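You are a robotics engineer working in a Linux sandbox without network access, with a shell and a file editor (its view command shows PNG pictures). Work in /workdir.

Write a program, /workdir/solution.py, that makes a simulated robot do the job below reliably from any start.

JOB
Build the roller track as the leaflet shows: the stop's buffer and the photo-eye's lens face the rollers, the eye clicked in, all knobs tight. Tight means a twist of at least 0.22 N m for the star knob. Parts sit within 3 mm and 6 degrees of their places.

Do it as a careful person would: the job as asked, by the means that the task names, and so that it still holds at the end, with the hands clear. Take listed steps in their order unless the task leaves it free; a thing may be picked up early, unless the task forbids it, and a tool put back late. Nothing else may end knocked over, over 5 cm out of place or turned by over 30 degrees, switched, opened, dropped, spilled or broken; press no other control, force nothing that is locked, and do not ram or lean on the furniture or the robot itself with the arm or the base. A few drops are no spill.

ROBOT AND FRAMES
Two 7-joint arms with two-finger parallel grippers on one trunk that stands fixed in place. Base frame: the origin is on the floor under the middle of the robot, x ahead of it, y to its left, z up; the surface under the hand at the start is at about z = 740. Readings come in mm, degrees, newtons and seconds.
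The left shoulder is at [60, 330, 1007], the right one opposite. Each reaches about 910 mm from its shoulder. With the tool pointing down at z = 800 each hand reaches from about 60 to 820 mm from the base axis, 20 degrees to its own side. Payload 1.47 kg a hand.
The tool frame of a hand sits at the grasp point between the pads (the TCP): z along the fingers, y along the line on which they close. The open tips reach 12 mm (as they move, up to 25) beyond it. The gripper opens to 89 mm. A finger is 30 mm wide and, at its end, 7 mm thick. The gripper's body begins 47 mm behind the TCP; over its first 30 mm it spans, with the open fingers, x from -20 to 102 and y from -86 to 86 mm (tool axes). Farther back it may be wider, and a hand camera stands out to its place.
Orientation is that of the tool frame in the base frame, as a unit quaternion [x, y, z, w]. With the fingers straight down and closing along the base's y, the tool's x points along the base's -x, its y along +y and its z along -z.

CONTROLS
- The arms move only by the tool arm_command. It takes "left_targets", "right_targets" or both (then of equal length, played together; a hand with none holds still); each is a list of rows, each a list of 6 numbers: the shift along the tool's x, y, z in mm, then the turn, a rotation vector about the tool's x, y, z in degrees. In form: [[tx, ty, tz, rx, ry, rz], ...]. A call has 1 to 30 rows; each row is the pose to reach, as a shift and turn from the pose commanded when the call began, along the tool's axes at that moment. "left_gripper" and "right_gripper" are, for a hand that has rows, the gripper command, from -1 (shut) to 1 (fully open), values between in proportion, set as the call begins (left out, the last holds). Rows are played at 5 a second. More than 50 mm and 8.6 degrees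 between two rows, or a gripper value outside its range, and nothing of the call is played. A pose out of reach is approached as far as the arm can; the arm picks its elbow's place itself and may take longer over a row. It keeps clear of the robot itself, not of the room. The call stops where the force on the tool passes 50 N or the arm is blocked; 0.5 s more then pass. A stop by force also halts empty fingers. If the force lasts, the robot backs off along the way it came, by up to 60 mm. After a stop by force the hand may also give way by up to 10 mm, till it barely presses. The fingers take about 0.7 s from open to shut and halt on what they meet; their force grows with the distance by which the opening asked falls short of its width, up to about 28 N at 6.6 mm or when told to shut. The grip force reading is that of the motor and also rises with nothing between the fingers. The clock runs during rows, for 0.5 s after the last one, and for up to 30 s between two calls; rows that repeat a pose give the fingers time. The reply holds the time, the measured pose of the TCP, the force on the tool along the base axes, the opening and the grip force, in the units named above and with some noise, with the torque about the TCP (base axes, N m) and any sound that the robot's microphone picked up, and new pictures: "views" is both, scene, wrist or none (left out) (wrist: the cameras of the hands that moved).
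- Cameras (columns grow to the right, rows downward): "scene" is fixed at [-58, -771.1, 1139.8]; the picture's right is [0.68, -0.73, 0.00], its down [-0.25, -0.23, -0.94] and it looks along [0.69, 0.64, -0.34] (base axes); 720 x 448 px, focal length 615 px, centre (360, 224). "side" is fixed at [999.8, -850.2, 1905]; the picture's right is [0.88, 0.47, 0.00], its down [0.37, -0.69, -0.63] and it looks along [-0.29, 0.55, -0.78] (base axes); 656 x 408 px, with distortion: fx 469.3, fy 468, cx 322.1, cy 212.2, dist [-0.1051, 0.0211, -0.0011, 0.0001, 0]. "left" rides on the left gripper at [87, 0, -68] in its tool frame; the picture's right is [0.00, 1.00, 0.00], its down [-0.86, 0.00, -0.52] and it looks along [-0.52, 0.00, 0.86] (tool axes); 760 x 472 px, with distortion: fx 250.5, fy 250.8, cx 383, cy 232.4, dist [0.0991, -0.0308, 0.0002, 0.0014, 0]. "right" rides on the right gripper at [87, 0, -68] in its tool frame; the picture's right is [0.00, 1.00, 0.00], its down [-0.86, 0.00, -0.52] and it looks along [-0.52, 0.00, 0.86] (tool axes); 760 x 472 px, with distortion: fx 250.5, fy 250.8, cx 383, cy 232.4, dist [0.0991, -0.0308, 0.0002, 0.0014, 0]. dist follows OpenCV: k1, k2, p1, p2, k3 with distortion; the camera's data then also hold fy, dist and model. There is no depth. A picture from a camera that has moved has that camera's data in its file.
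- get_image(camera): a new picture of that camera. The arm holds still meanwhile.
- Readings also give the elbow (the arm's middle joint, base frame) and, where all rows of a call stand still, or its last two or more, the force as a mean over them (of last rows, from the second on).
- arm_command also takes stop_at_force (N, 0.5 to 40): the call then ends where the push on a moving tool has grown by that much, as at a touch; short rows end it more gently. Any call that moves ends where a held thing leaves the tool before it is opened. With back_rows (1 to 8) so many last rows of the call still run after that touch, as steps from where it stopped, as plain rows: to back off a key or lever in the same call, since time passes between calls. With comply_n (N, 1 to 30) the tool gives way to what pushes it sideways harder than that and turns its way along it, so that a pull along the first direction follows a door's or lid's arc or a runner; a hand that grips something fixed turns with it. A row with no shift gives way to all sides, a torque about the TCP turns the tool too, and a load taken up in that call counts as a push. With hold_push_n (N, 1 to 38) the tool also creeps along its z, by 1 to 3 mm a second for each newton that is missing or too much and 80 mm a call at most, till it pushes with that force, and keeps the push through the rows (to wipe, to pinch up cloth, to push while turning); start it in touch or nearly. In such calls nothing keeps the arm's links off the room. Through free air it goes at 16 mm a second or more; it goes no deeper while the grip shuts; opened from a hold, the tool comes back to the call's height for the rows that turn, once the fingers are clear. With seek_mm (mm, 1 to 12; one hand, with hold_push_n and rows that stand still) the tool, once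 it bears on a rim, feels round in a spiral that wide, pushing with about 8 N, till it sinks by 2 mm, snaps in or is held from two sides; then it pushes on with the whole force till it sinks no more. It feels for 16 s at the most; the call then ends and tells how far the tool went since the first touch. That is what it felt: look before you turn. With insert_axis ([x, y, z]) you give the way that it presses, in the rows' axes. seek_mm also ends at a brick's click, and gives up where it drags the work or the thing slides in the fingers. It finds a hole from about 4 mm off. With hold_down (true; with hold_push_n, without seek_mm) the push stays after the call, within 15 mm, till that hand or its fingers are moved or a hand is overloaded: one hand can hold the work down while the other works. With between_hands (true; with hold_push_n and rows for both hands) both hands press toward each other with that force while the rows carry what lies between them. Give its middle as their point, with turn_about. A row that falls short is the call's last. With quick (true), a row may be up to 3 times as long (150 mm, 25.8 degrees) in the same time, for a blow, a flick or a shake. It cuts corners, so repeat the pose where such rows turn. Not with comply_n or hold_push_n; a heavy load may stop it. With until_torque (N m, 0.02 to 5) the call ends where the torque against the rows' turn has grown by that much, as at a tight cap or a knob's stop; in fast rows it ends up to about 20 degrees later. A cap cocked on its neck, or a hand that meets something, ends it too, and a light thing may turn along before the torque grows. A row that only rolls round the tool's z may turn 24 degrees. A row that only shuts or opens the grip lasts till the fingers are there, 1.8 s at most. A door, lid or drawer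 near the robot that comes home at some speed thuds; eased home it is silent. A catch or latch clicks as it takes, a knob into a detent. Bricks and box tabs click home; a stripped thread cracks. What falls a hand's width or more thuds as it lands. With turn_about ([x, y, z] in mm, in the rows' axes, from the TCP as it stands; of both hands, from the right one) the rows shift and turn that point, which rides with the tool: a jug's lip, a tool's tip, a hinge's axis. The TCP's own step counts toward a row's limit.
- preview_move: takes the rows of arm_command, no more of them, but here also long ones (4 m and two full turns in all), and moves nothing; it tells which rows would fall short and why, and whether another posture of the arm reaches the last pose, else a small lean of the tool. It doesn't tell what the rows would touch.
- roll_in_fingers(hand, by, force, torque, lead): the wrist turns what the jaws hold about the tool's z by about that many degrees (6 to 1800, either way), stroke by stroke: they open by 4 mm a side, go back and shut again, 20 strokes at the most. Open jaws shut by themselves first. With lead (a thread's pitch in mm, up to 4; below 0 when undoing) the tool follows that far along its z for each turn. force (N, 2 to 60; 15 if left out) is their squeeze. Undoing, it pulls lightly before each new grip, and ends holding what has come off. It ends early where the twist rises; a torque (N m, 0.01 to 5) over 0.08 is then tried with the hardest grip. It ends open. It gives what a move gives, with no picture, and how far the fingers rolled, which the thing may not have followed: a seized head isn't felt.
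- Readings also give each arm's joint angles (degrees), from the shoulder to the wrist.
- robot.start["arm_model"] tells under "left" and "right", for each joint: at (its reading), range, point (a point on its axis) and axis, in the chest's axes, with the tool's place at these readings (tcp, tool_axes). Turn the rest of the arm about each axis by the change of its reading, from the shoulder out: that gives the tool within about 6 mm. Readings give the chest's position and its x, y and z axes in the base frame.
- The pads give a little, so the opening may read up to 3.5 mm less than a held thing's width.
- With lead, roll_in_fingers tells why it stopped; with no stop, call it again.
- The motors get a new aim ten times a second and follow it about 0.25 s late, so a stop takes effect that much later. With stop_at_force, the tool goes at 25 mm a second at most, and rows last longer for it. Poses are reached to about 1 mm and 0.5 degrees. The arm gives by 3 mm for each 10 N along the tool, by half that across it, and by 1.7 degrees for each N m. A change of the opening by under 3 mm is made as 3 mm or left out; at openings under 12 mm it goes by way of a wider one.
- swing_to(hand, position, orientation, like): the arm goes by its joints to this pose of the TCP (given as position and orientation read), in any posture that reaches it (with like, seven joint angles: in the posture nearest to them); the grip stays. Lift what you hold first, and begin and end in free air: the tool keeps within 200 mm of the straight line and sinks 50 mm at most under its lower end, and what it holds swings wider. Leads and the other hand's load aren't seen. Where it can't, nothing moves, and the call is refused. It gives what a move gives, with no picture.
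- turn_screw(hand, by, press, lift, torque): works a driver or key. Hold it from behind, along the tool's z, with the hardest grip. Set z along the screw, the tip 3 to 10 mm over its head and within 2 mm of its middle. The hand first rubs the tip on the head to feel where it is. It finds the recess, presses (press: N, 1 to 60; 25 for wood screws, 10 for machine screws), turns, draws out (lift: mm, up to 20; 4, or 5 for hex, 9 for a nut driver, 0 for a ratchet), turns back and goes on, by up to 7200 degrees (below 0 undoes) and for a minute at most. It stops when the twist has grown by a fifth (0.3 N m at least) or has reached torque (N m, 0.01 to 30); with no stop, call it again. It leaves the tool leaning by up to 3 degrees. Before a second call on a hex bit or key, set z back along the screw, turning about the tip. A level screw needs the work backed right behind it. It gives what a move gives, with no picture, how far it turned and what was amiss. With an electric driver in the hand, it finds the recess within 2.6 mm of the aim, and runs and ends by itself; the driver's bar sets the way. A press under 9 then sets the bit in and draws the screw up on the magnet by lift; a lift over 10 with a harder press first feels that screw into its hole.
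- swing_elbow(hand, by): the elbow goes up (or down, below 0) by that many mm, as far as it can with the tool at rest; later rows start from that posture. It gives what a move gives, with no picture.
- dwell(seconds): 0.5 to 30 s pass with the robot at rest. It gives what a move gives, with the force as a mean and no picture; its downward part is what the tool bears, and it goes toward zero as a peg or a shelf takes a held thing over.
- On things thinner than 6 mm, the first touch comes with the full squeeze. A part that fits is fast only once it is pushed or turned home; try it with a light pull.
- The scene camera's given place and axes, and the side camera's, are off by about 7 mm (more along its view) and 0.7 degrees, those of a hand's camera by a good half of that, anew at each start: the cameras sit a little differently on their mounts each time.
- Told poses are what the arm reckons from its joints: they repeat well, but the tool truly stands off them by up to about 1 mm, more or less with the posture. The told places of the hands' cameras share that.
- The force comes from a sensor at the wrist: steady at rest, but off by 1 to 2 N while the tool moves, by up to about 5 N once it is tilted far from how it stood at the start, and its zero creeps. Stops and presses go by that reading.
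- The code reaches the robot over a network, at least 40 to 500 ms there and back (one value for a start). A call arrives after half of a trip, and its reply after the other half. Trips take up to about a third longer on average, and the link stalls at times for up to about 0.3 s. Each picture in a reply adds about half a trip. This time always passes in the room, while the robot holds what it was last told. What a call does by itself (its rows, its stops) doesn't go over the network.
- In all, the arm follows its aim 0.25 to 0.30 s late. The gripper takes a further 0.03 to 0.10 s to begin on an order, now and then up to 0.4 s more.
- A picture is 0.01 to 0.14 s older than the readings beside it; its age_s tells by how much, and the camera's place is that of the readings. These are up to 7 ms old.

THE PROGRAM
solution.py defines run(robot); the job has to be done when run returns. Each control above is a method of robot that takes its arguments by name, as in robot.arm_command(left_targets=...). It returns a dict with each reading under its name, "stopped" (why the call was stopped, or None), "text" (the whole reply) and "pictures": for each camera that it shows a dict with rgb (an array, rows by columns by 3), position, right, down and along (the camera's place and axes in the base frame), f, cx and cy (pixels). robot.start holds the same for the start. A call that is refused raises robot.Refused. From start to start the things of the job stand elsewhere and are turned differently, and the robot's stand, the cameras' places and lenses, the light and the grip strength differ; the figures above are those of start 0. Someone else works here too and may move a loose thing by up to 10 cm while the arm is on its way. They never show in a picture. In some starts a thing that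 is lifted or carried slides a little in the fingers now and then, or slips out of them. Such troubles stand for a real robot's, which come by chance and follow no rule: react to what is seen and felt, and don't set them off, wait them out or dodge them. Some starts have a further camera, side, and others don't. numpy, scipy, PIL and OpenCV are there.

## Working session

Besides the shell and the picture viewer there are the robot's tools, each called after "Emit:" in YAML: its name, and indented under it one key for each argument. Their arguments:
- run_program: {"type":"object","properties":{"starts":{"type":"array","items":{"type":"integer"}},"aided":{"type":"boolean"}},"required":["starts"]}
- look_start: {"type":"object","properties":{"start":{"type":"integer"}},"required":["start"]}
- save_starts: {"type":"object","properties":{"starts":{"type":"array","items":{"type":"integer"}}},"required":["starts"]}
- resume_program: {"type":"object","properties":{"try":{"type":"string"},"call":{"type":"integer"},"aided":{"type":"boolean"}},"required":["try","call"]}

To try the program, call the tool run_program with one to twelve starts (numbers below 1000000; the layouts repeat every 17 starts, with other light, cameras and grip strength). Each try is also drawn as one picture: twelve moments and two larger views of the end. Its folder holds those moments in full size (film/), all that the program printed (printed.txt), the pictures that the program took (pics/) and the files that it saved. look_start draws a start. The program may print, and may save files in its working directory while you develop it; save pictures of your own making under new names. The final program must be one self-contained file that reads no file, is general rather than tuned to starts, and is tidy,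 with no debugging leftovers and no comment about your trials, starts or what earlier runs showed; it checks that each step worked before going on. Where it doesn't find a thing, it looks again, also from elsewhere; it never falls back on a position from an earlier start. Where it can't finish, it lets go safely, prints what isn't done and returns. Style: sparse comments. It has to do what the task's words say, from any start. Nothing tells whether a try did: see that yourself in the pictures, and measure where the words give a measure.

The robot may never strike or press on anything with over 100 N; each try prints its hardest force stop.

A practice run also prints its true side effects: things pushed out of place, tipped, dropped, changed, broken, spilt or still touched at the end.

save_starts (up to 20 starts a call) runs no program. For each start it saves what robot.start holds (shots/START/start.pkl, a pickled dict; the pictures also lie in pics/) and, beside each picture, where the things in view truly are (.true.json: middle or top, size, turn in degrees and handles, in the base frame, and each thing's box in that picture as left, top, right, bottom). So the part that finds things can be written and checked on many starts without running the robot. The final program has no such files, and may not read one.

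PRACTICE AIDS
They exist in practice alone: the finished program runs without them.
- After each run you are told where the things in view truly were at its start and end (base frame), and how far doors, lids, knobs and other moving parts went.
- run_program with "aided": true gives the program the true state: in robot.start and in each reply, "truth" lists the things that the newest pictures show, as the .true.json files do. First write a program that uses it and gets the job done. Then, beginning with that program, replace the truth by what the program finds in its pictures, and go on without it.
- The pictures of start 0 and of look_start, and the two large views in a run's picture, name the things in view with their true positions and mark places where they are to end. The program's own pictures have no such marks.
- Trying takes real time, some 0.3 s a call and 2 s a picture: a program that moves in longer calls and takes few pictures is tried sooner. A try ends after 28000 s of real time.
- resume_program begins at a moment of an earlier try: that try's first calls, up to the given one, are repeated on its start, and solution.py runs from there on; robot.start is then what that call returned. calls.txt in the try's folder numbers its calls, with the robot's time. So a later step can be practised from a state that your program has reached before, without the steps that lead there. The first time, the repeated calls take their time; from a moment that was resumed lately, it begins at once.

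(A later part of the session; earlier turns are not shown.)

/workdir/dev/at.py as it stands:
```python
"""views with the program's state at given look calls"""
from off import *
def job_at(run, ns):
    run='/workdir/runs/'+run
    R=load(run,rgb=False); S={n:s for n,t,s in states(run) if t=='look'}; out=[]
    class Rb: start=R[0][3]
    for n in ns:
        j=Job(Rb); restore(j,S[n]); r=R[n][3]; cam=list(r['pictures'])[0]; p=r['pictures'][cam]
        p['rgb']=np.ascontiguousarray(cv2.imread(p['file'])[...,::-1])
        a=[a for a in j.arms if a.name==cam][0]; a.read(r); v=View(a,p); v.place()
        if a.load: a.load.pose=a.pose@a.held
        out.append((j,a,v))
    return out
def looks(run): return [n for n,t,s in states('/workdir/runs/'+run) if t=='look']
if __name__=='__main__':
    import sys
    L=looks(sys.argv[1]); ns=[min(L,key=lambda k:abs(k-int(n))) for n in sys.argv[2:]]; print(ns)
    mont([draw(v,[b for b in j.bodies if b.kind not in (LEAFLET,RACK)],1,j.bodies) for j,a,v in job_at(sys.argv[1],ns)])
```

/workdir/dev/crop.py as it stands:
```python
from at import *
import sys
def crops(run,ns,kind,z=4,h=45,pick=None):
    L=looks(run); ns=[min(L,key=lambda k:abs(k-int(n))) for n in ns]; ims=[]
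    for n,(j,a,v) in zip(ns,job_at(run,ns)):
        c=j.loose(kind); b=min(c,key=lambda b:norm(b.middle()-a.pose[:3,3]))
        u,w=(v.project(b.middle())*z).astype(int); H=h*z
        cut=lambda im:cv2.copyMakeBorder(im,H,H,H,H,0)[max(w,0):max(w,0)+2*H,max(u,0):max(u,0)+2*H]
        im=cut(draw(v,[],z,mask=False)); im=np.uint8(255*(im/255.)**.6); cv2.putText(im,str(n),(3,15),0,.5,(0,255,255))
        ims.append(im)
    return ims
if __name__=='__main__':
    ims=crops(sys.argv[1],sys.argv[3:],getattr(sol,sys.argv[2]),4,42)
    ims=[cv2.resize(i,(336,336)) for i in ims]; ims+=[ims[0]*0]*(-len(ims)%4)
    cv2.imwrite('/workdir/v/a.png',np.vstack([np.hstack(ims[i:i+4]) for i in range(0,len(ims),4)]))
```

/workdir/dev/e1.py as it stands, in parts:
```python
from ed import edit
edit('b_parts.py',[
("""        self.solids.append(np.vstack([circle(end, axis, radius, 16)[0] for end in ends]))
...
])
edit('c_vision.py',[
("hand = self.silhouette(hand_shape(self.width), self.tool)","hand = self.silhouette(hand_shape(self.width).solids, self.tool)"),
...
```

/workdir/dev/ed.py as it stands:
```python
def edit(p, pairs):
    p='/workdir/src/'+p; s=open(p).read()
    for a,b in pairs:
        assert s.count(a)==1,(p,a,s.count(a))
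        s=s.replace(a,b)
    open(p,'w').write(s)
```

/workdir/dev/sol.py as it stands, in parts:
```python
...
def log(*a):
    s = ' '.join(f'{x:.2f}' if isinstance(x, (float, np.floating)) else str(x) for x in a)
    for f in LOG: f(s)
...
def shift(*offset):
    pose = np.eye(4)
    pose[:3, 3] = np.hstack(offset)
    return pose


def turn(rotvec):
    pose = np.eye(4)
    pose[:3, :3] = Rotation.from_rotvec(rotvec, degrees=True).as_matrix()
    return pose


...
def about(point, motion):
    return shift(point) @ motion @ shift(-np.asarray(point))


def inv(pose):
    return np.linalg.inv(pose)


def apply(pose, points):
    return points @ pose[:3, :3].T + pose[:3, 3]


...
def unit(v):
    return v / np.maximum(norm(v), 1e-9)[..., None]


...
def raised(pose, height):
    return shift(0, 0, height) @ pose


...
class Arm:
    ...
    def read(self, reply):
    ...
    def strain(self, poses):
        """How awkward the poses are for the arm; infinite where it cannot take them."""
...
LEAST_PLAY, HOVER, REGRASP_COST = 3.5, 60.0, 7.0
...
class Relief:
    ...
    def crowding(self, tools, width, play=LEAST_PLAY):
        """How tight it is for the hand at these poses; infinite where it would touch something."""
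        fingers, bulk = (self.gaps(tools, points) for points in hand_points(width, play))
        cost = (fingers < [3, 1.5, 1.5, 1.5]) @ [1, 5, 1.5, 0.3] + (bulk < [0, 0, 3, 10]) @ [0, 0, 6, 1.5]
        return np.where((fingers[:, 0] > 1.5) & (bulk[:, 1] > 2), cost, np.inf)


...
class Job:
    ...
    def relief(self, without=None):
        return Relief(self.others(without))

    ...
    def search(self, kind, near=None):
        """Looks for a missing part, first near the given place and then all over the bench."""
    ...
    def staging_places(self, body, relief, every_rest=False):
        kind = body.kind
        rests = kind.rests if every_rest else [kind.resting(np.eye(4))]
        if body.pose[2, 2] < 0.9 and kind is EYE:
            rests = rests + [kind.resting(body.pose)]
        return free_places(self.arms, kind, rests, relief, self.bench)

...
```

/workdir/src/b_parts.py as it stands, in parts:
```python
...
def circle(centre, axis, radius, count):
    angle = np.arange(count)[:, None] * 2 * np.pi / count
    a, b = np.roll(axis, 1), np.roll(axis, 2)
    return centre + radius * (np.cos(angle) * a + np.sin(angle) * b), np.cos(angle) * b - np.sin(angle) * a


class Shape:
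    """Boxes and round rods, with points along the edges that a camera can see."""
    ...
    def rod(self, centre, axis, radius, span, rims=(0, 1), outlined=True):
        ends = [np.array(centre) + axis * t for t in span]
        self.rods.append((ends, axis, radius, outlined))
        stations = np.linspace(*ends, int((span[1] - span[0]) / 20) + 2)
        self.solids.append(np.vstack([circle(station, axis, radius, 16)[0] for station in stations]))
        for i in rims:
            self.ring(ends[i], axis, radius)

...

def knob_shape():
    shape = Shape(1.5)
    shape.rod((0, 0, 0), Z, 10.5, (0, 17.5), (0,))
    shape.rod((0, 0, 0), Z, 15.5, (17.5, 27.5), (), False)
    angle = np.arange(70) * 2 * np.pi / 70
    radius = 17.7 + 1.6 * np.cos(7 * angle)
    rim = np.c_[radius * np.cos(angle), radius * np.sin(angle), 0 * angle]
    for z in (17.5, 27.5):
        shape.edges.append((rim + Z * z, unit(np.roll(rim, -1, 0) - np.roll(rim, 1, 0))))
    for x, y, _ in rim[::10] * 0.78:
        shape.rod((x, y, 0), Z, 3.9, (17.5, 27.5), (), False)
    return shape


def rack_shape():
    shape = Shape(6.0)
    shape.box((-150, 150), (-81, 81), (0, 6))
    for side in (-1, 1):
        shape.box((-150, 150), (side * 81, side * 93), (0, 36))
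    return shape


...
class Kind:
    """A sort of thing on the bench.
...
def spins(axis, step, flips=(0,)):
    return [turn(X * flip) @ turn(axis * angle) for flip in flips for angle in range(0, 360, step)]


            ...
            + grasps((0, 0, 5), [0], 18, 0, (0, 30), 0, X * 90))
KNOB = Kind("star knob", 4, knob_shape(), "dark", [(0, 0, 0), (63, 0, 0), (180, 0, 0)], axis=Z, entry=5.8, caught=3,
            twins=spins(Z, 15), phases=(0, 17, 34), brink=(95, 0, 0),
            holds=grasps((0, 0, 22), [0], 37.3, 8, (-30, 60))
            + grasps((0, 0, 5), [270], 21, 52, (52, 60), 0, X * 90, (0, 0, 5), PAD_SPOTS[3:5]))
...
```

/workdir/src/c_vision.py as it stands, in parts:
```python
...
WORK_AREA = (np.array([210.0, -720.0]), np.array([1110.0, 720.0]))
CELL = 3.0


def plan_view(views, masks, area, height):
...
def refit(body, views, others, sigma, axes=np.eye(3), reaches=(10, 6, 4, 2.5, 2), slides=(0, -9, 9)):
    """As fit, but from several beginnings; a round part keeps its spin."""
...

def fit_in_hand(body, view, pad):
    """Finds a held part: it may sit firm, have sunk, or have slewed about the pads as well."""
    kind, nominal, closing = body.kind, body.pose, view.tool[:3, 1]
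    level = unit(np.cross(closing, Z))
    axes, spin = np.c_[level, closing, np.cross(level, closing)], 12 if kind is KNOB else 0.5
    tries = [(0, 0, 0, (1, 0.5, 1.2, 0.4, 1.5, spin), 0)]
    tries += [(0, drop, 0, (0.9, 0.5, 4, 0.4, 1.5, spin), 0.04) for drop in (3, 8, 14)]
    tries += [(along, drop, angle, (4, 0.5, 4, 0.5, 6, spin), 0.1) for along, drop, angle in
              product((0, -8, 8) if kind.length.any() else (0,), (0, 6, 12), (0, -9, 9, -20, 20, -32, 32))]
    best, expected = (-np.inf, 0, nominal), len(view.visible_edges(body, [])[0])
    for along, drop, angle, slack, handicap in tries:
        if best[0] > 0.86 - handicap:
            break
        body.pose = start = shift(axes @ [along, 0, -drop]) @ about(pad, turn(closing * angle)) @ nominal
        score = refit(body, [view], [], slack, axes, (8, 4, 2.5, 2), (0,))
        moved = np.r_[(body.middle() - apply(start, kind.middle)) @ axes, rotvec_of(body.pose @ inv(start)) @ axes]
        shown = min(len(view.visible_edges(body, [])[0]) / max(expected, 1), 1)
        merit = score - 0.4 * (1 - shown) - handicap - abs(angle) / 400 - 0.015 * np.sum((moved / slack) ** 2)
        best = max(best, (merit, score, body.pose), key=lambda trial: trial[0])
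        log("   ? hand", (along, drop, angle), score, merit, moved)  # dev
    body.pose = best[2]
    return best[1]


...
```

View /workdir/v/a.png

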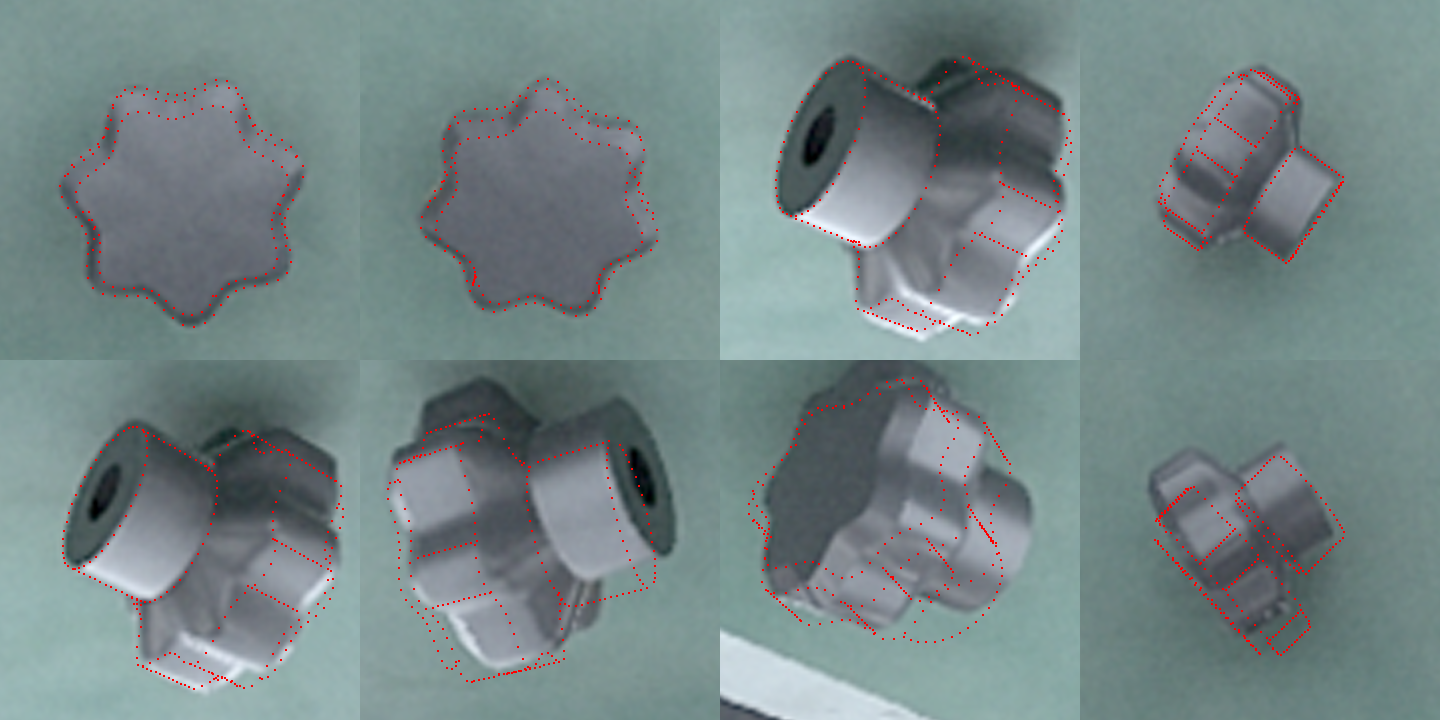

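```bash
cd /workdir && cat > dev/stats.py <<'EOF'
import sys,re,glob,numpy as np,collections
np.set_printoptions(precision=2,suppress=True,linewidth=200)
D=collections.defaultdict(list)
for pat in sys.argv[1:]:
  for d in sorted(glob.glob('/workdir/runs/'+pat+'*')):
    kind=None
    for l in open(d+'/log.txt'):
        m=re.search(r'\] (?:move|aside|shift) (\w+.\w+)',l)
        if m: kind=m[1].split(' [')[0].replace('rubber','steel')[:9]
        for tag,pat2 in (('load',r'  load (\S+)'),('close',r'  close (\S+)'),('seen',r'  seen \D+ (\d\.\d+)'),('verify',r'  verify \D+ (\d\.\d+)'),('width',r'  gripped (\S+)'),('frame',r'   frame (\d\.\d+)')):
            m=re.search(pat2,l)
            if m and kind: D[tag,kind].append(float(m[1]))
for k in sorted(D): print(k,len(D[k]),np.sort(D[k])[:5],np.percentile(D[k],[10,50,90,100]))
EOF
python3 dev/stats.py 014 015_start12 015_start130 015_start135; dev/lg 015_start125 548 630 "   ? \|have\|route\|elbow\|support\|  stop" | head -60
```

```text
('close', 'end stop') 15 [0.79 0.8  0.82 0.82 0.82] [0.81 0.86 0.9  0.91]
('close', 'guide rai') 36 [0.68 0.72 0.73 0.74 0.75] [0.74 0.83 0.89 0.94]
('close', 'photo-eye') 33 [0.75 0.77 0.77 0.79 0.79] [0.79 0.85 0.92 0.95]
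('close', 'spacer') 62 [0.   0.46 0.47 0.49 0.49] [0.51 0.62 0.74 0.84]
('close', 'star knob') 64 [0.29 0.36 0.36 0.4  0.43] [0.49 0.58 0.68 0.75]
('close', 'steel rol') 77 [0.63 0.64 0.66 0.68 0.69] [0.71 0.76 0.84 0.91]
('frame', 'end stop') 45 [0.71 0.73 0.73 0.75 0.77] [0.77 0.82 0.85 0.87]
('frame', 'guide rai') 112 [0.71 0.71 0.72 0.72 0.72] [0.74 0.77 0.83 0.86]
('frame', 'photo-eye') 74 [0.66 0.66 0.66 0.67 0.67] [0.67 0.77 0.83 0.86]
('frame', 'spacer') 185 [0.68 0.69 0.7  0.72 0.73] [0.76 0.81 0.85 0.89]
('frame', 'star knob') 269 [0.   0.57 0.64 0.64 0.65] [0.72 0.8  0.86 0.96]
('frame', 'steel rol') 225 [0.63 0.68 0.7  0.7  0.71] [0.75 0.79 0.84 0.87]
('load', 'end stop') 30 [0.78 0.81 0.82 0.82 0.82] [0.82 0.86 0.9  0.96]
('load', 'guide rai') 87 [0.64 0.68 0.68 0.7  0.71] [0.76 0.83 0.88 0.92]
('load', 'photo-eye') 78 [0.6  0.62 0.65 0.66 0.66] [0.75 0.92 0.98 1.  ]
('load', 'spacer') 127 [0.59 0.61 0.63 0.67 0.68] [0.72 0.81 0.9  0.96]
('load', 'star knob') 153 [0.51 0.55 0.6  0.6  0.61] [0.65 0.76 0.82 0.9 ]
('load', 'steel rol') 150 [0.64 0.64 0.65 0.65 0.65] [0.68 0.76 0.83 0.93]
('seen', 'end stop') 15 [0.83 0.83 0.84 0.85 0.85] [0.83 0.88 0.93 0.94]
('seen', 'guide rai') 38 [0.81 0.85 0.86 0.87 0.87] [0.87 0.91 0.94 0.96]
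('seen', 'photo-eye') 33 [0.8  0.8  0.82 0.82 0.82] [0.82 0.92 0.96 0.99]
('seen', 'spacer') 62 [0.53 0.55 0.55 0.57 0.58] [0.61 0.73 0.83 0.91]
('seen', 'star knob') 66 [0.47 0.55 0.56 0.57 0.61] [0.62 0.71 0.81 0.85]
('seen', 'steel rol') 77 [0.63 0.63 0.65 0.66 0.67] [0.69 0.77 0.85 0.9 ]
('verify', 'end stop') 15 [0.83 0.86 0.89 0.89 0.9 ] [0.87 0.92 0.95 0.95]
('verify', 'guide rai') 30 [0.86 0.89 0.9  0.93 0.94] [0.93 0.96 0.98 0.98]
('verify', 'photo-eye') 15 [0.77 0.79 0.8  0.81 0.87] [0.79 0.93 0.97 0.98]
('verify', 'spacer') 60 [0.59 0.65 0.7  0.71 0.75] [0.76 0.86 0.94 0.96]
('verify', 'star knob') 60 [0.58 0.61 0.63 0.64 0.64] [0.65 0.75 0.83 0.87]
('verify', 'steel rol') 75 [0.7  0.7  0.72 0.72 0.73] [0.75 0.84 0.89 0.96]
('width', 'end stop') 15 [23.9 23.9 23.9 23.9 24. ] [23.9 24.  24.1 24.1]
('width', 'guide rai') 35 [25.8 25.8 25.8 25.8 25.8] [25.8 26.  26.  26. ]
('width', 'photo-eye') 32 [19.9 19.9 19.9 20.  20. ] [20.  30.  46.  46.1]
('width', 'spacer') 62 [19.  19.1 19.1 19.2 19.2] [19.3  19.7  20.09 20.2 ]
('width', 'star knob') 63 [36.7 36.7 36.7 36.7 36.7] [36.8  37.5  37.68 38.8 ]
('width', 'steel rol') 77 [37.1 37.1 37.1 37.1 37.1] [37.2 37.5 38.1 38.2]
[549 1101] rival star knob 0.57 0.58 [-0.04 0.01 0.01]
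[549 1101] close 0.57 [-0.13 0.63 0.02] [0. 0. 0.]
[550 1103] gripped 37.60 [-0.85 -0.36 -0.48] [ 0.66 -0.12 0. ]
[553 1109] load 0.86 [0.45 0.07 1.53] [-0.17 -6.83 -0.1 ]
[553 1109] frame 0.76 [ 0.03 0.1 -0.03] [-0. 0. 0.07]
[555 1112] load 0.83 [ 0.23 -0.18 0.06] [ 0.04 -0.29 0.03]
[555 1112] frame 0.76 [-0.18 0.13 -0.04] [-0. -0. -0.05]
[556 1113] above [ 0.38 -0.06 12.06] [-0.03 0.06 -0. ]
[557 1115] lowered (0, 0, 0) left 7.26 of 5.80 [0.25 0.53 7.26] [ 0.4 -0.3 0.2] [0.05 0.14 0.06]
[560 1118] load 0.82 [-0.05 0.1 0. ] [ 0. -0.15 0. ]
[560 1118] frame 0.73 [-0.23 -0.46 -0.04] [-0. -0. 0.01]
[561 1119] above [ 0.1 0.04 11.68] [-0.09 0.19 -0.01]
[562 1121] lowered (0, 0, 0) left 7.08 of 5.80 [-0.1 0.03 7.08] [ 0.1 -0.4 0.9] [0.04 0.16 0.05]
[565 1124] load 0.83 [-0.29 -0.26 -0.04] [ 0.02 -0.17 0.02]
[565 1124] frame 0.72 [ 1.48 0.16 -0.02] [-0. -0. 0.05]
[566 1125] above [-0.13 0.11 12.04] [-0.23 -0.41 -0.03]
[567 1127] lowered (0.9, 0, 0) left 7.04 of 5.80 [-0.19 -0.69 7.04] [ 0.1 -0.5 0.6] [0.06 0.08 0.05]
[570 1132] load 0.83 [-0.17 0.04 -0.01] [-0.02 -0.18 -0.02]
[570 1132] frame 0.74 [-1.38 0.17 -0.03] [-0. -0. -0.06]
[571 1133] above [ 0.15 0.51 11.96] [ 0.24 -0.02 0.01]
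[572 1135] lowered (-0.9, 0, 0) left 7.06 of 5.80 [ 0.4 -0.27 7.06] [ 0.3 -0.6 1. ] [0.06 0.13 0.06]
[575 1138] load 0.78 [ 0.01 -0.16 0.1 ] [ 0.02 -0.17 0.01]
[575 1138] frame 0.73 [ 1.5 -0.4 0.01] [ 0. -0. 0.06]
[576 1139] above [-0.39 -0.09 12.34] [-0.15 -0.04 -0.06]
[577 1140] lowered (0, 0.9, 0) left 7.24 of 5.80 [-0.18 -0.18 7.24] [ 0.5 -0.4 0.4] [0.04 0.14 0.06]
[580 1144] load 0.85 [-0.07 -0.07 -0.06] [ 0.01 -0.17 0.01]
[580 1144] frame 0.72 [0.13 0.09 0. ] [ 0. -0. -0.01]
[581 1145] above [-0.09 0.51 11.91] [ 0.12 0.3 -0.04]
[582 1146] lowered (0, -0.9, 0) left 5.51 of 5.80 [-0.1 -0.99 5.51] [-0.1 -0.1 -0.6] [0.01 0.19 0.05]
[585 1150] load 0.78 [ 0.15 0.21 -0.06] [-0.02 -0.09 -0.01]
[585 1150] frame 0.71 [-1.67 0.09 -0.03] [-0. -0. -0.]
[586 1151] above [-0.66 0.53 12.09] [-0.2 0.01 0.09]
[587 1152] lowered (0, 0, 0.5) left 7.19 of 5.80 [-0.24 0.26 7.19] [ 0.3 -0.5 0.9] [0.04 0.17 0.07]
[590 1156] load 0.82 [-0.27 0.01 0.02] [0.02 0.04 0.01]
[590 1156] frame 0.73 [ 1.21 -0.08 -0.01] [-0. -0. 0.01]
[591 1157] above [-0.13 -0.02 11.39] [0.11 0.28 0.07]
[592 1159] lowered (0, 0, -0.5) left 7.09 of 5.80 [0.17 0. 7.09] [ 0.5 -0.6 0.7] [0.07 0.16 0.08]
[595 1162] load 0.79 [ 0.15 0.1 -0.02] [ 0.04 -0.15 0.03]
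[595 1162] frame 0.76 [-1.28 0.09 -0.02] [-0. -0. -0.04]
[596 1163] above [ 0.66 0.16 12. ] [-0.05 -0.26 0.13]
[597 1165] lowered (1.3, 1.3, 0) left 7.10 of 5.80 [-0.42 -0.2 7.1 ] [0.8 0. 0.5] [0.03 0.13 0.04]
[600 1168] load 0.82 [ 0.08 -0.1 -0.12] [-0. -0.04 -0. ]
[600 1168] frame 0.78 [ 0.79 0.1 -0.03] [-0. -0. 0.04]
[601 1169] above [-0.09 0.65 11.99] [ 0.13 0.38 -0.55]
[602 1171] lowered (-1.3, -1.3, 0) left 6.99 of 5.80 [0.3 0.87 6.99] [ 0.5 -0.4 0.9] [0.04 0.15 0.05]
[605 1174] load 0.81 [ 0.03 0.05 -0.02] [ 0.02 -0.08 0.02]
[605 1174] frame 0.76 [-0.29 0.12 -0.03] [-0. -0. -0.03]
[606 1175] above [-0.44 -0.47 11.99] [-0.08 -0.14 0.12]
[607 1177] lowered (1.3, -1.3, 0) left 6.99 of 5.80 [0.03 0.16 6.99] [ 0.4 -0.5 0.5] [0.05 0.15 0.06]
[610 1180] load 0.80 [ 0.09 -0.02 0.06] [-0. 0.05 -0. ]
[610 1180] frame 0.75 [-0.02 -0.02 -0.04] [-0. -0. 0.]
[611 1181] above [-0.26 -0.42 10.95] [0.18 0.35 0.13]
[612 1183] lowered (-1.3, 1.3, 0) left 7.25 of 5.80 [-0. 0.3 7.25] [0.6 0.3 0.5] [-0.02 0.17 0.02]
[613 1184] SETBACK the star knob does not go in
[617 1192] load 0.55 [-0.14 -0.21 -1.48] [-1.05 20.41 -0.57]
[619 1198] put down [ 0.22 -0.13 2.23] [ 0.8 -0.1 0.8]
[621 1200] move star knob [ 70. -90. 119.2] right cost 10.76 from [ 414.89 -330.8 756.26] to [504.25 -50.87 859.2 ] lean 22.00
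[623 1203] seen star knob 0.69 [-4.85 -3.85 -0. ] [ 3.63 -0.29 -7.12]
[626 1208] close 0.36 [-0.92 0.51 -0.04] [ 1.47 -0.28 -2.94]
[627 1209] gripped 38.80 [0.14 0.25 0.34] [ 0.78 -0.18 0.18]
```

```bash
cd /workdir && dev/lg 015_start135 176 300 "   ? \|have\|route\|elbow\|support\|  stop\|frame 0.[7-9]\|above" | cut -c1-140 | head -70
```

```text
[177 383] close 0.85 [-0.03 -0.33 -0.01] [ 0.01 -0. 0.29]
[178 385] gripped 30.00 [ 0.4 0.04 -0.16] [-0.55 -0.65 0.47]
[181 392] load 0.89 [-0.02 0.66 -0.42] [ 0. -0.82 -0.02]
[183 395] load 0.90 [ 0.37 1.51 -2.31] [ 0.06 8.42 -0.1 ]
[185 397] load 0.92 [0.03 3.52 0.14] [-0.04 0.26 0.07]
[185 397] frame 0.67 [0.42 0.04 0.04] [ 0. -0. -0.02]
[187 399] load 0.92 [-0.13 0.08 0.04] [-0.02 -0.02 0.04]
[187 399] frame 0.69 [ 0.2 -0.31 0.06] [ 0. -0. 0.03]
[189 402] lowered (0, 0, 0) left 9.24 of 10 [0.33 0.81 9.24] [0.1 0.5 0.3] [ 0. -0.03 0.02]
[192 405] load 0.92 [-0.08 -0.02 0.18] [-0. -0.03 0.01]
[192 405] frame 0.69 [-0.06 0.03 0.06] [ 0. -0.01 -0.01]
[194 408] lowered (0, 0, 0) left 9.41 of 10 [-0.11 0.92 9.41] [-0.5 0. 0.5] [0.06 0. 0.02]
[197 411] load 0.93 [ 0.03 0.01 -0.14] [-0.01 0. 0. ]
[197 411] frame 0.68 [-0.09 0.14 0.05] [ 0. -0. -0.04]
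[199 415] lowered (0.9, 0, 0) left 8.98 of 10 [0.51 0.46 8.98] [-0.2 0.1 0.1] [0.04 0.01 0.02]
[202 418] load 0.92 [-0.09 -0.03 -0.02] [-0.02 -0.01 0.04]
[202 418] frame 0.67 [0.01 0.39 0.03] [ 0. -0. 0.01]
[204 421] lowered (-0.9, 0, 0) left 9.18 of 10 [0.33 0.29 9.18] [-0.5 -0.1 0.7] [ 0.02 -0.03 -0.01]
[207 424] load 0.92 [-0.05 0.02 0.01] [-0.02 0. 0.03]
[207 424] frame 0.66 [-0.02 -0.07 0.06] [ 0. -0. 0.02]
[209 427] lowered (0, 0.9, 0) left 8.96 of 10 [ 0.54 -0.07 8.96] [-0.1 0. 0.5] [-0.01 0.04 0.05]
[212 430] load 0.92 [-0.14 -0.02 -0.04] [-0.02 0.02 0.04]
[214 434] lowered (0, -0.9, 0) left 9.04 of 10 [0. 0.16 9.04] [-0.2 0.1 0.3] [-0.01 -0.01 0.01]
[217 437] load 0.91 [ 0.05 -0. 0.05] [-0. -0.01 0. ]
[219 440] lowered (0, 0, 0.5) left 9.08 of 10 [-0.33 0.52 9.08] [0.2 0.5 0.6] [0. 0.02 0.03]
[222 443] load 0.94 [ 0. -0.02 -0.06] [-0.01 -0.01 0.01]
[222 443] frame 0.68 [ 0.25 -0.01 0.05] [ 0. -0. -0.]
[224 446] lowered (0, 0, -0.5) left 9.01 of 10 [0.66 0.2 9.01] [0.1 0.1 0.1] [0.01 0.02 0.04]
[227 449] load 0.94 [0.05 0.01 0.01] [-0. 0.02 -0. ]
[227 449] frame 0.69 [-0.22 -0.17 0.08] [ 0. -0.01 0.04]
[229 452] lowered (1.3, 1.3, 0) left 8.79 of 10 [0.1 0.19 8.79] [0.1 0.1 0.4] [-0.01 0. 0.04]
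[232 456] load 0.92 [ 0.09 -0.03 0.15] [ 0. -0.04 -0.02]
[232 456] frame 0.66 [0.15 0.36 0.03] [ 0. -0. -0.06]
[234 459] lowered (-1.3, -1.3, 0) left 9.19 of 10 [0.04 0.56 9.19] [0. 0.3 0.5] [-0.05 0.04 0.05]
[237 462] load 0.91 [ 0.04 -0. -0.04] [-0.01 -0.01 -0. ]
[237 462] frame 0.68 [ 0.05 -0.07 0.04] [ 0. -0. 0.02]
[239 465] lowered (1.3, -1.3, 0) left 9.03 of 10 [-0.25 0.33 9.03] [0. 0.1 0.4] [0. 0. 0.03]
[242 468] load 0.91 [-0.01 -0.01 -0.01] [ 0. -0.01 0. ]
[244 472] lowered (-1.3, 1.3, 0) left 9.46 of 10 [-0.12 0.01 9.46] [0.1 0.8 0.5] [0. 0.04 0.04]
[245 473] SETBACK the photo-eye does not go in
[249 482] load 0.88 [ 0.76 -0.78 0.17] [ 0.02 -0.06 -0.01]
[251 486] put down [-0.8 0.05 -0.19] [-0.1 0.3 0.3]
[253 489] move photo-eye [118. 126.8 50.5] right cost 8.49 from [ 324.26 -539.88 763. ] to [ 615.04 -101.87 790.5 ] lean 0.00
[255 494] seen photo-eye 0.94 [ 2.29 -0.9 0. ] [-0.01 0. 0.15]
[258 498] close 0.80 [-0.13 -0.06 0. ] [-0.01 0.01 -0.3 ]
[259 500] gripped 20.00 [ 0.15 -0.02 0.11] [ 0.03 0.06 -0.07]
[262 507] load 0.87 [ 0.78 -0.08 -0.05] [-0.01 -0.84 0.01]
[264 510] load 0.92 [-1.01 -0.14 -2.57] [-0.03 -0.29 0.05]
[266 514] lowered (0, 0, 0) left 1.23 of 10 [-0.51 0.54 1.23] [ 0.8 -0.4 1.2] [-0.04 -0.03 -0.01]
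[267 516] pushed 10 -0.50 [-3.53 -2.55 14.71] False
[268 518] text heard: snap
[268 518] pushed 14 -1.50 [-5.34 -3.76 18.24] True
[272 522] verify photo-eye 0.87 [ 1.05 0.18 -0.51] [1.42 0.01 0.3 ]
[272 522] move spacer [-110. 90. 78.] left cost 11.45 from [342.07 -94.02 756. ] to [587.51 127.88 818. ] lean 15.00
[275 531] seen spacer 0.71 [-0.14 -0.07 -0. ] [ 0. -0. -0.]
[278 536] close 0.56 [-0.3 -0.34 -0. ] [ 0. -0. 0.]
[279 538] gripped 19.20 [ 0.09 -0.24 0.15] [ 0.37 -0.83 -0.13]
[282 543] text heard: thud
[282 543] SETBACK the spacer slipped out
[293 562] search spacer []
[299 574] search spacer []
```

```bash
cd /workdir/dev && python3 at.py 015_start135 181 183 187 192 262 264
```

```text
[181, 183, 187, 192, 262, 264]
```

View /workdir/v/a.png

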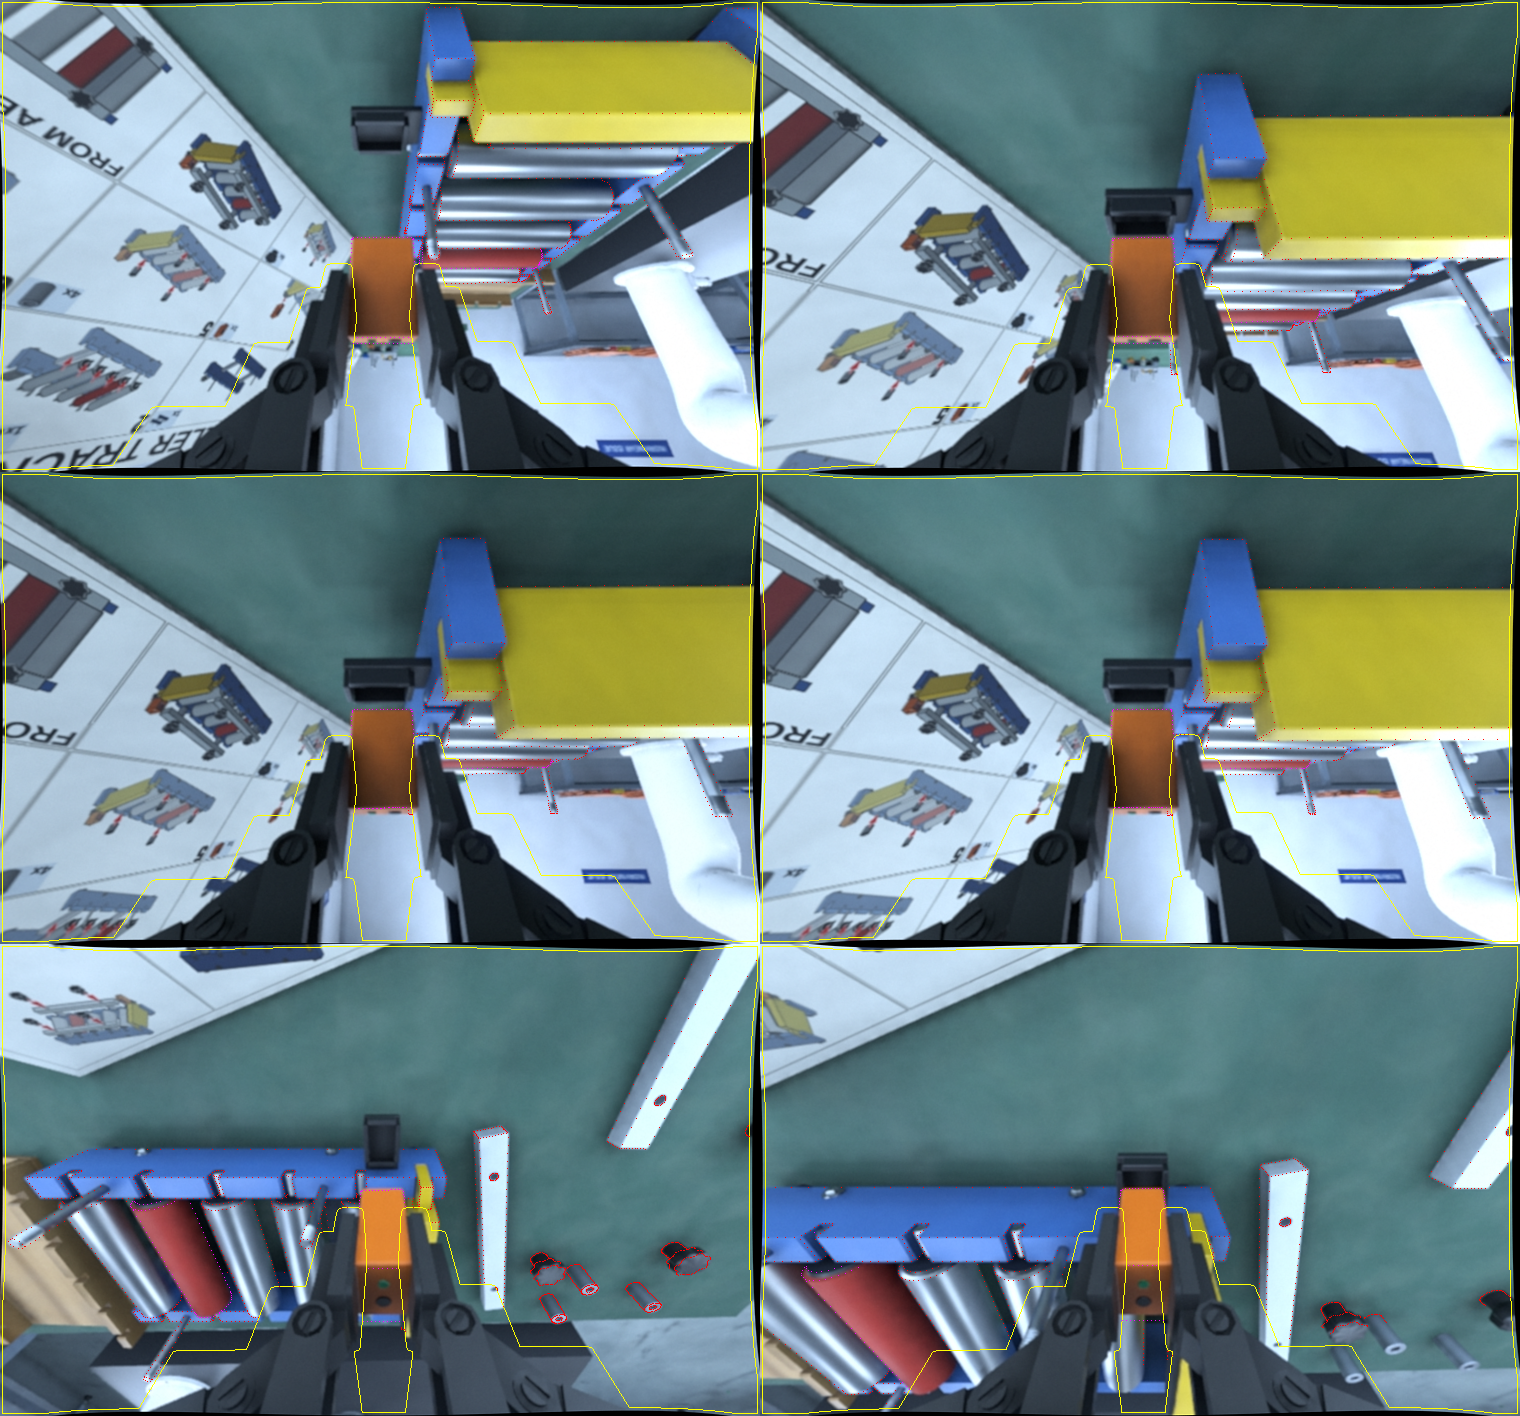

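```bash
cd /workdir && cat > dev/offs.py <<'EOF'
import sys,re,glob,collections
D=collections.defaultdict(collections.Counter)
for pat in sys.argv[1:]:
  for d in sorted(glob.glob('/workdir/runs/'+pat+'*')):
    kind=None; tries=[]
    for l in open(d+'/log.txt'):
        m=re.search(r'\] move (\w+.\w+).* lean (\S+)',l)
        if m or 'end cpu' in l:
            if tries:
                D[kind][len(tries)]+=1
                if len(tries)>2: print(d[-12:],kind,'lean',lean,tries[0][0],[t[1] for t in tries])
            tries=[]
            if m: kind=m[1].split(' [')[0].replace('rubber','steel')[:9]; lean=m[2]
        m=re.search(r'\[(\d+) \d+\]   lowered (\(.*\)) left (\S+)',l)
        if m: tries.append((m[1],round(float(m[3]),1)))
for k in D: print(k,sorted(D[k].items()))
EOF
python3 dev/offs.py 013 014 015
```

```text
013_start103 star knob lean 0.00 414 [5.4, 6.2, 0.6]
013_start106 steel rol lean 12.78 108 [11.4, 13.8, 12.9, 2.4]
013_start110 photo-eye lean 30.00 181 [8.6, 9.1, 8.8, -0.1]
013_start113 spacer lean 15.00 222 [59.5, 62.1, -1.1]
013_start114 guide rai lean 0.00 280 [31.3, 31.3, 0.4]
014_start121 guide rai lean 0.00 267 [30.3, 30.6, 0.2]
014_start121 guide rai lean 0.00 293 [31.2, 30.9, 0.5]
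014_start122 guide rai lean 0.00 287 [31.2, 29.9, 31.2, 31.4, 31.8, 0.6]
014_start124 photo-eye lean 30.00 166 [8.6, 9.8, 10.1, 8.0, 1.6]
014_start124 spacer lean 30.00 206 [62.8, 62.0, 0.5]
014_start129 photo-eye lean 8.00 179 [6.9, 6.8, 7.2, 8.4, -0.4]
014_start129 guide rai lean 0.00 302 [30.0, 32.4, 0.5]
014_start132 guide rai lean 8.00 305 [31.6, 31.5, 31.7, 31.6, 32.2, 0.8]
014_start134 spacer lean 30.00 218 [60.9, 59.8, -2.1]
015_start125 photo-eye lean 30.00 203 [8.2, 9.8, 9.9, 8.0, 1.2]
015_start125 guide rai lean 0.00 324 [31.3, 31.2, 0.8]
015_start125 star knob lean 30.00 557 [7.3, 7.1, 7.0, 7.1, 7.2, 5.5, 7.2, 7.1, 7.1, 7.0, 7.0, 7.2]
015_start125 star knob lean 22.00 634 [5.5, 5.7, 5.3, 4.8, 5.0, 4.8, 5.2, 4.8, 5.0, 0.2]
015_start130 guide rai lean 0.00 273 [31.2, 32.1, 1.0]
015_start131 star knob lean 30.00 583 [8.2, 7.4, 7.3, 7.5, 6.6, -5.5]
015_start135 photo-eye lean 30.00 189 [9.2, 9.4, 9.0, 9.2, 9.0, 9.0, 9.1, 9.0, 8.8, 9.2, 9.0, 9.5]
steel rol [(1, 116), (4, 1)]
end stop [(1, 23)]
photo-eye [(1, 19), (4, 1), (5, 3), (12, 1)]
spacer [(1, 87), (2, 2), (3, 3)]
guide rai [(1, 35), (2, 3), (3, 6), (6, 2)]
star knob [(1, 82), (2, 7), (3, 1), (6, 1), (10, 1), (12, 1)]
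```

```bash
cd /workdir/dev && python3 crop.py 015_start125 KNOB 546 549 553 560 617 623 626 630 632 642 652 677; cd ..; dev/lg 015_start125 627 634 "   ? \|have\|route\|elbow\|support\|  stop"
```

```text
[627 1209] gripped 38.80 [0.14 0.25 0.34] [ 0.78 -0.18 0.18]
[630 1216] load 0.71 [ 0.03 0.03 -0.3 ] [-0.23 -0.17 -0.09]
[630 1216] frame 0.80 [ 0.01 -0.06 -0.03] [-0. 0. 0.04]
[632 1218] load 0.71 [-0.01 -0.14 0.03] [0.1 0.03 0.04]
[632 1218] frame 0.67 [-0.23 -0.37 0. ] [-0. 0. 0.06]
[633 1220] above [ 0.11 -0.02 11.82] [ 0.18 -0.01 0.07]
[634 1222] lowered (0, 0, 0) left 5.52 of 5.80 [-0.73 0.63 5.52] [ 0.7 -0.2 0.7] [0.02 0.17 0.03]
```

View /workdir/v/a.png

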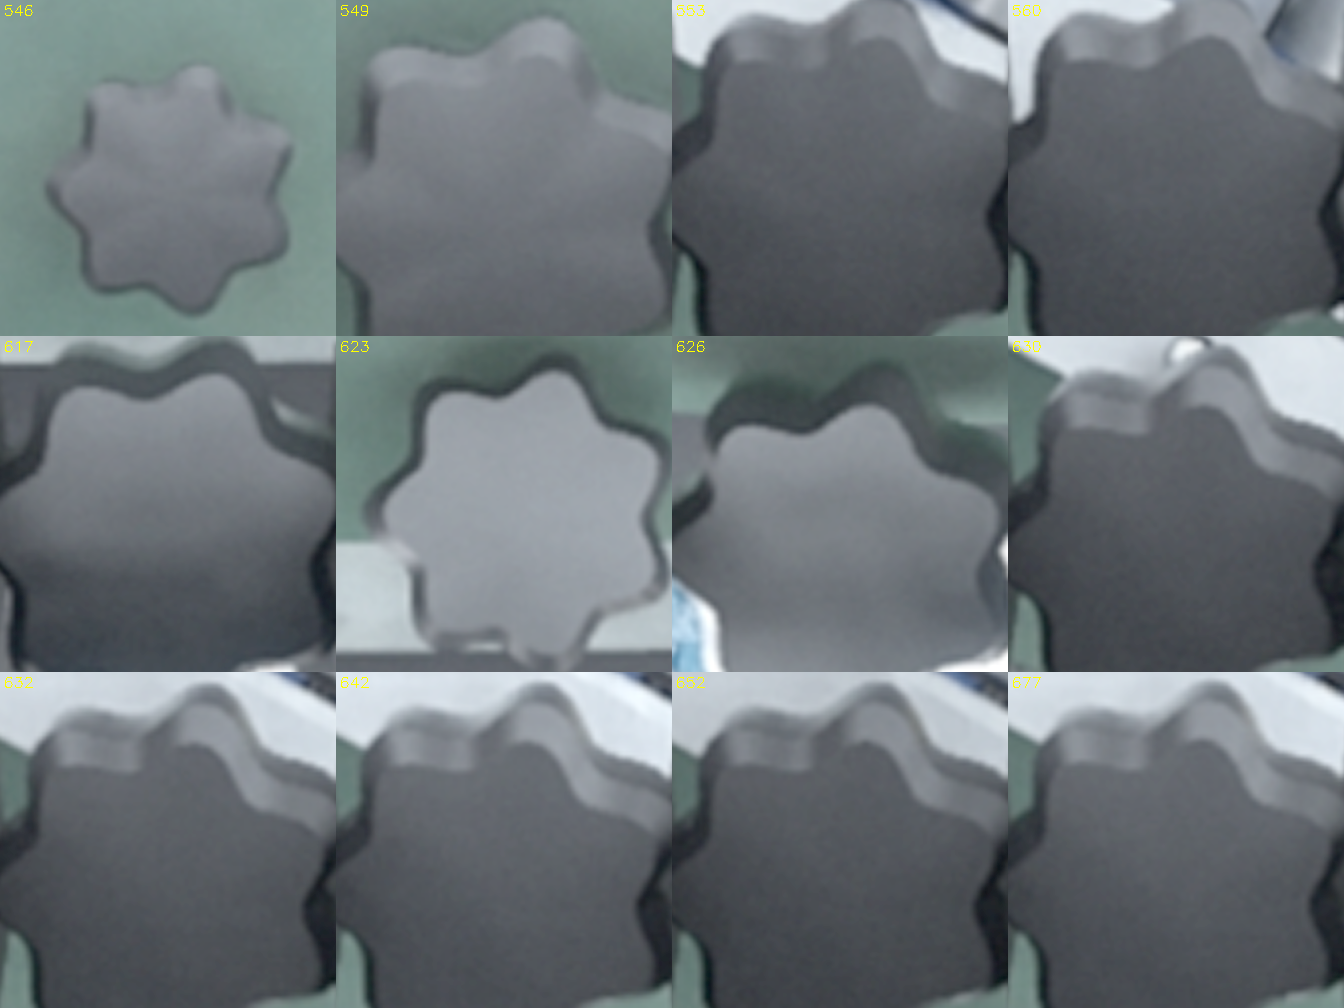

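```bash
cd /workdir/dev && cat > sa.py <<'EOF'
from at import *
(j,arm,v),=job_at('015_start125',[610]); body=arm.load; relief=j.relief(body)
places = np.array([place @ twin for place in j.staging_places(body, relief, True) for twin in body.kind.twins]).reshape(-1, 4, 4)
tools = places @ inv(arm.held)
st = np.maximum(arm.strain(tools), arm.strain(raised(tools, HOVER))); costs=st + (tools[:, 2, 1] / 0.15) ** 2
costs += 6 * (1 + tools[:, 2, 2]) + 5 * (np.abs(places[:, 2, 2]) < 0.9)
for zz in np.unique(places[:,2,2].round(2)):
    m=places[:,2,2].round(2)==zz; i=np.nonzero(m)[0][np.argsort(costs[m])[:5]]
    print(zz,m.sum(),costs[i],st[i],relief.crowding(tools[i],arm.load_width),tools[i,2,2],places[i[0],:3,3])
print(arm.name,inv(arm.held))
EOF
python3 sa.py
```

```text
-1.0 384 [10.71 10.71 10.71 10.71 10.72] [0.   0.   0.   0.   0.01] [inf inf inf inf inf] [0.78 0.78 0.78 0.78 0.78] [ 414.25 -330.    767.5 ]
0.45 1536 [5.55 5.55 5.56 5.59 5.59] [0.   0.   0.01 0.04 0.04] [ 1. inf inf  1.  1.] [-0.91 -0.91 -0.91 -0.91 -0.91] [ 402.75 -330.75  749.36]
1.0 384 [2.36 2.38 2.4  2.47 2.52] [1.07 1.09 1.11 1.18 1.23] [inf inf inf inf inf] [-0.78 -0.78 -0.78 -0.78 -0.78] [429.25 225.   740.  ]
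right [[-0.78 -0.   -0.62  7.41]
 [ 0.    1.   -0.   -0.27]
 [ 0.62 -0.   -0.78 28.54]
 [ 0.    0.    0.    1.  ]]
```

```bash
cd /workdir/dev && cat > e2.py <<'EOF'
from ed import edit
s=open('/workdir/src/b_parts.py').read()
a=s.index('def knob_shape():'); b=s.index('def rack_shape():')
edit('b_parts.py',[(s[a:b],'''def knob_shape():
    shape = Shape(1.5)
    shape.rod((0, 0, 0), Z, 10.7, (0, 11.8))
    shape.rod((0, 0, 0), Z, 14.6, (16.5, 29.6), (), False)
    angle = np.arange(70) * 2 * np.pi / 70
    rim = (17.9 + 1.8 * np.cos(7 * angle))[:, None] * circle(0, Z, 1, 70)[0]
    for z, scale in ((17.5, 1), (27, 1), (30, 0.86)):
        shape.edges.append((scale * rim + Z * z, unit(np.roll(rim, -1, 0) - np.roll(rim, 1, 0))))
    for lobe in unit(rim[::10]):
        shape.rod(16 * lobe, Z, 3.5, (17.5, 27), ())
    return shape


'''),
('''KNOB = Kind("star knob", 4, knob_shape(), "dark", [(0, 0, 0), (63, 0, 0), (180, 0, 0)], axis=Z, entry=5.8, caught=3,
            twins=spins(Z, 15), phases=(0, 17, 34), brink=(95, 0, 0),
''','''KNOB = Kind("star knob", 4, knob_shape(), "dark", [(0, 0, 0), (0, -90, 0), (0, -68, 0), (180, 0, 0)], axis=Z,
            entry=5.8, caught=3, twins=spins(Z, 15), phases=(0, 17, 34),
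'''),
])
edit('c_vision.py',[
('''def fit_in_hand(body, view, pad):''','''def fit_widely(body, views, others, sigma):
    """As refit, but a poor fit is tried again from places round about."""
    best = (refit(body, views, others, sigma), body.pose)
    for _ in range(3):
        reached, start, middle = *best, apply(best[1], body.kind.middle)
        for motion in NUDGES if 0.2 < reached < 0.62 else ():
            body.pose = about(middle, motion) @ start
            best = max(best, (refit(body, views, others, sigma), body.pose), key=lambda trial: trial[0])
        if best[0] < reached + 0.03:
            break
    score, body.pose = best
    return score


def fit_in_hand(body, view, pad):'''),
('''CELL = 3.0
''','''CELL = 3.0
NUDGES = [motion for sign in (-1, 1) for motion in (shift(5 * sign * X), shift(5 * sign * Y), turn(18 * sign * Z))]
'''),
])
EOF
python3 e2.py; grep -n "def find" -A 26 ../src/c_vision.py; python3 -c "
import numpy as np
print(np.roll([0,0,1],1),np.roll([0,0,1],2))"
```

```text
273:def find(kind, views, known, bench, wanted, area=WORK_AREA, rests=None, slack=None):
274-    """The most likely bodies of a kind among what the known ones leave unexplained."""
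275-    masks, candidates = colour_masks(kind, views, known, bench if kind.colour in FLOOR_COLOURS else None), []
276-    large, slack = kind not in PARTS, slack or resting_slack(kind)
277-    for rest in rests or kind.rests:
278-        places = [(hunch, place) for hunch, place in hunches(kind, rest, views, masks, area)
279-                  if not any(overlap(Body(kind, place @ rest), other) for other in known)]
280-        for hunch, place in places[:wanted + 3]:
281-            near = views if large else nearest_views(views, apply(place @ rest, kind.middle))
282-            if near:
283-                bodies = [Body(kind, place @ guess @ rest) for guess in kind.guesses]
284-                scores = [fit(body, near, known, slack, (20, 12, 6, 3)) if large else refit(body, near, known, slack)
285-                          for body in bodies]
286-                log("   ?", kind.name, bodies[np.argmax(scores)].middle(), "hunch", hunch, "fit", max(scores))  # dev
287-                if max(scores) > max(0.42, 0.85 - hunch):
288-                    candidates.append((max(scores) + 0.5 * hunch, bodies[np.argmax(scores)]))
289-    found = []
290-    for _, body in sorted(candidates, key=lambda c: -c[0]):
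291-        if len(found) < wanted and not any(overlap(body, other) for other in known + found):
292-            found.append(body)
293-    return found
294-
295-
296-def refit(body, views, others, sigma, axes=np.eye(3), reaches=(10, 6, 4, 2.5, 2), slides=(0, -9, 9)):
297-    """As fit, but from several beginnings; a round part keeps its spin."""
298-    kind, start, middle, trials = body.kind, body.pose, body.middle(), []
299-    for phase, slide in product(kind.phases, slides if kind.length.any() else (0,)):
[1 0 0] [0 1 0]
```

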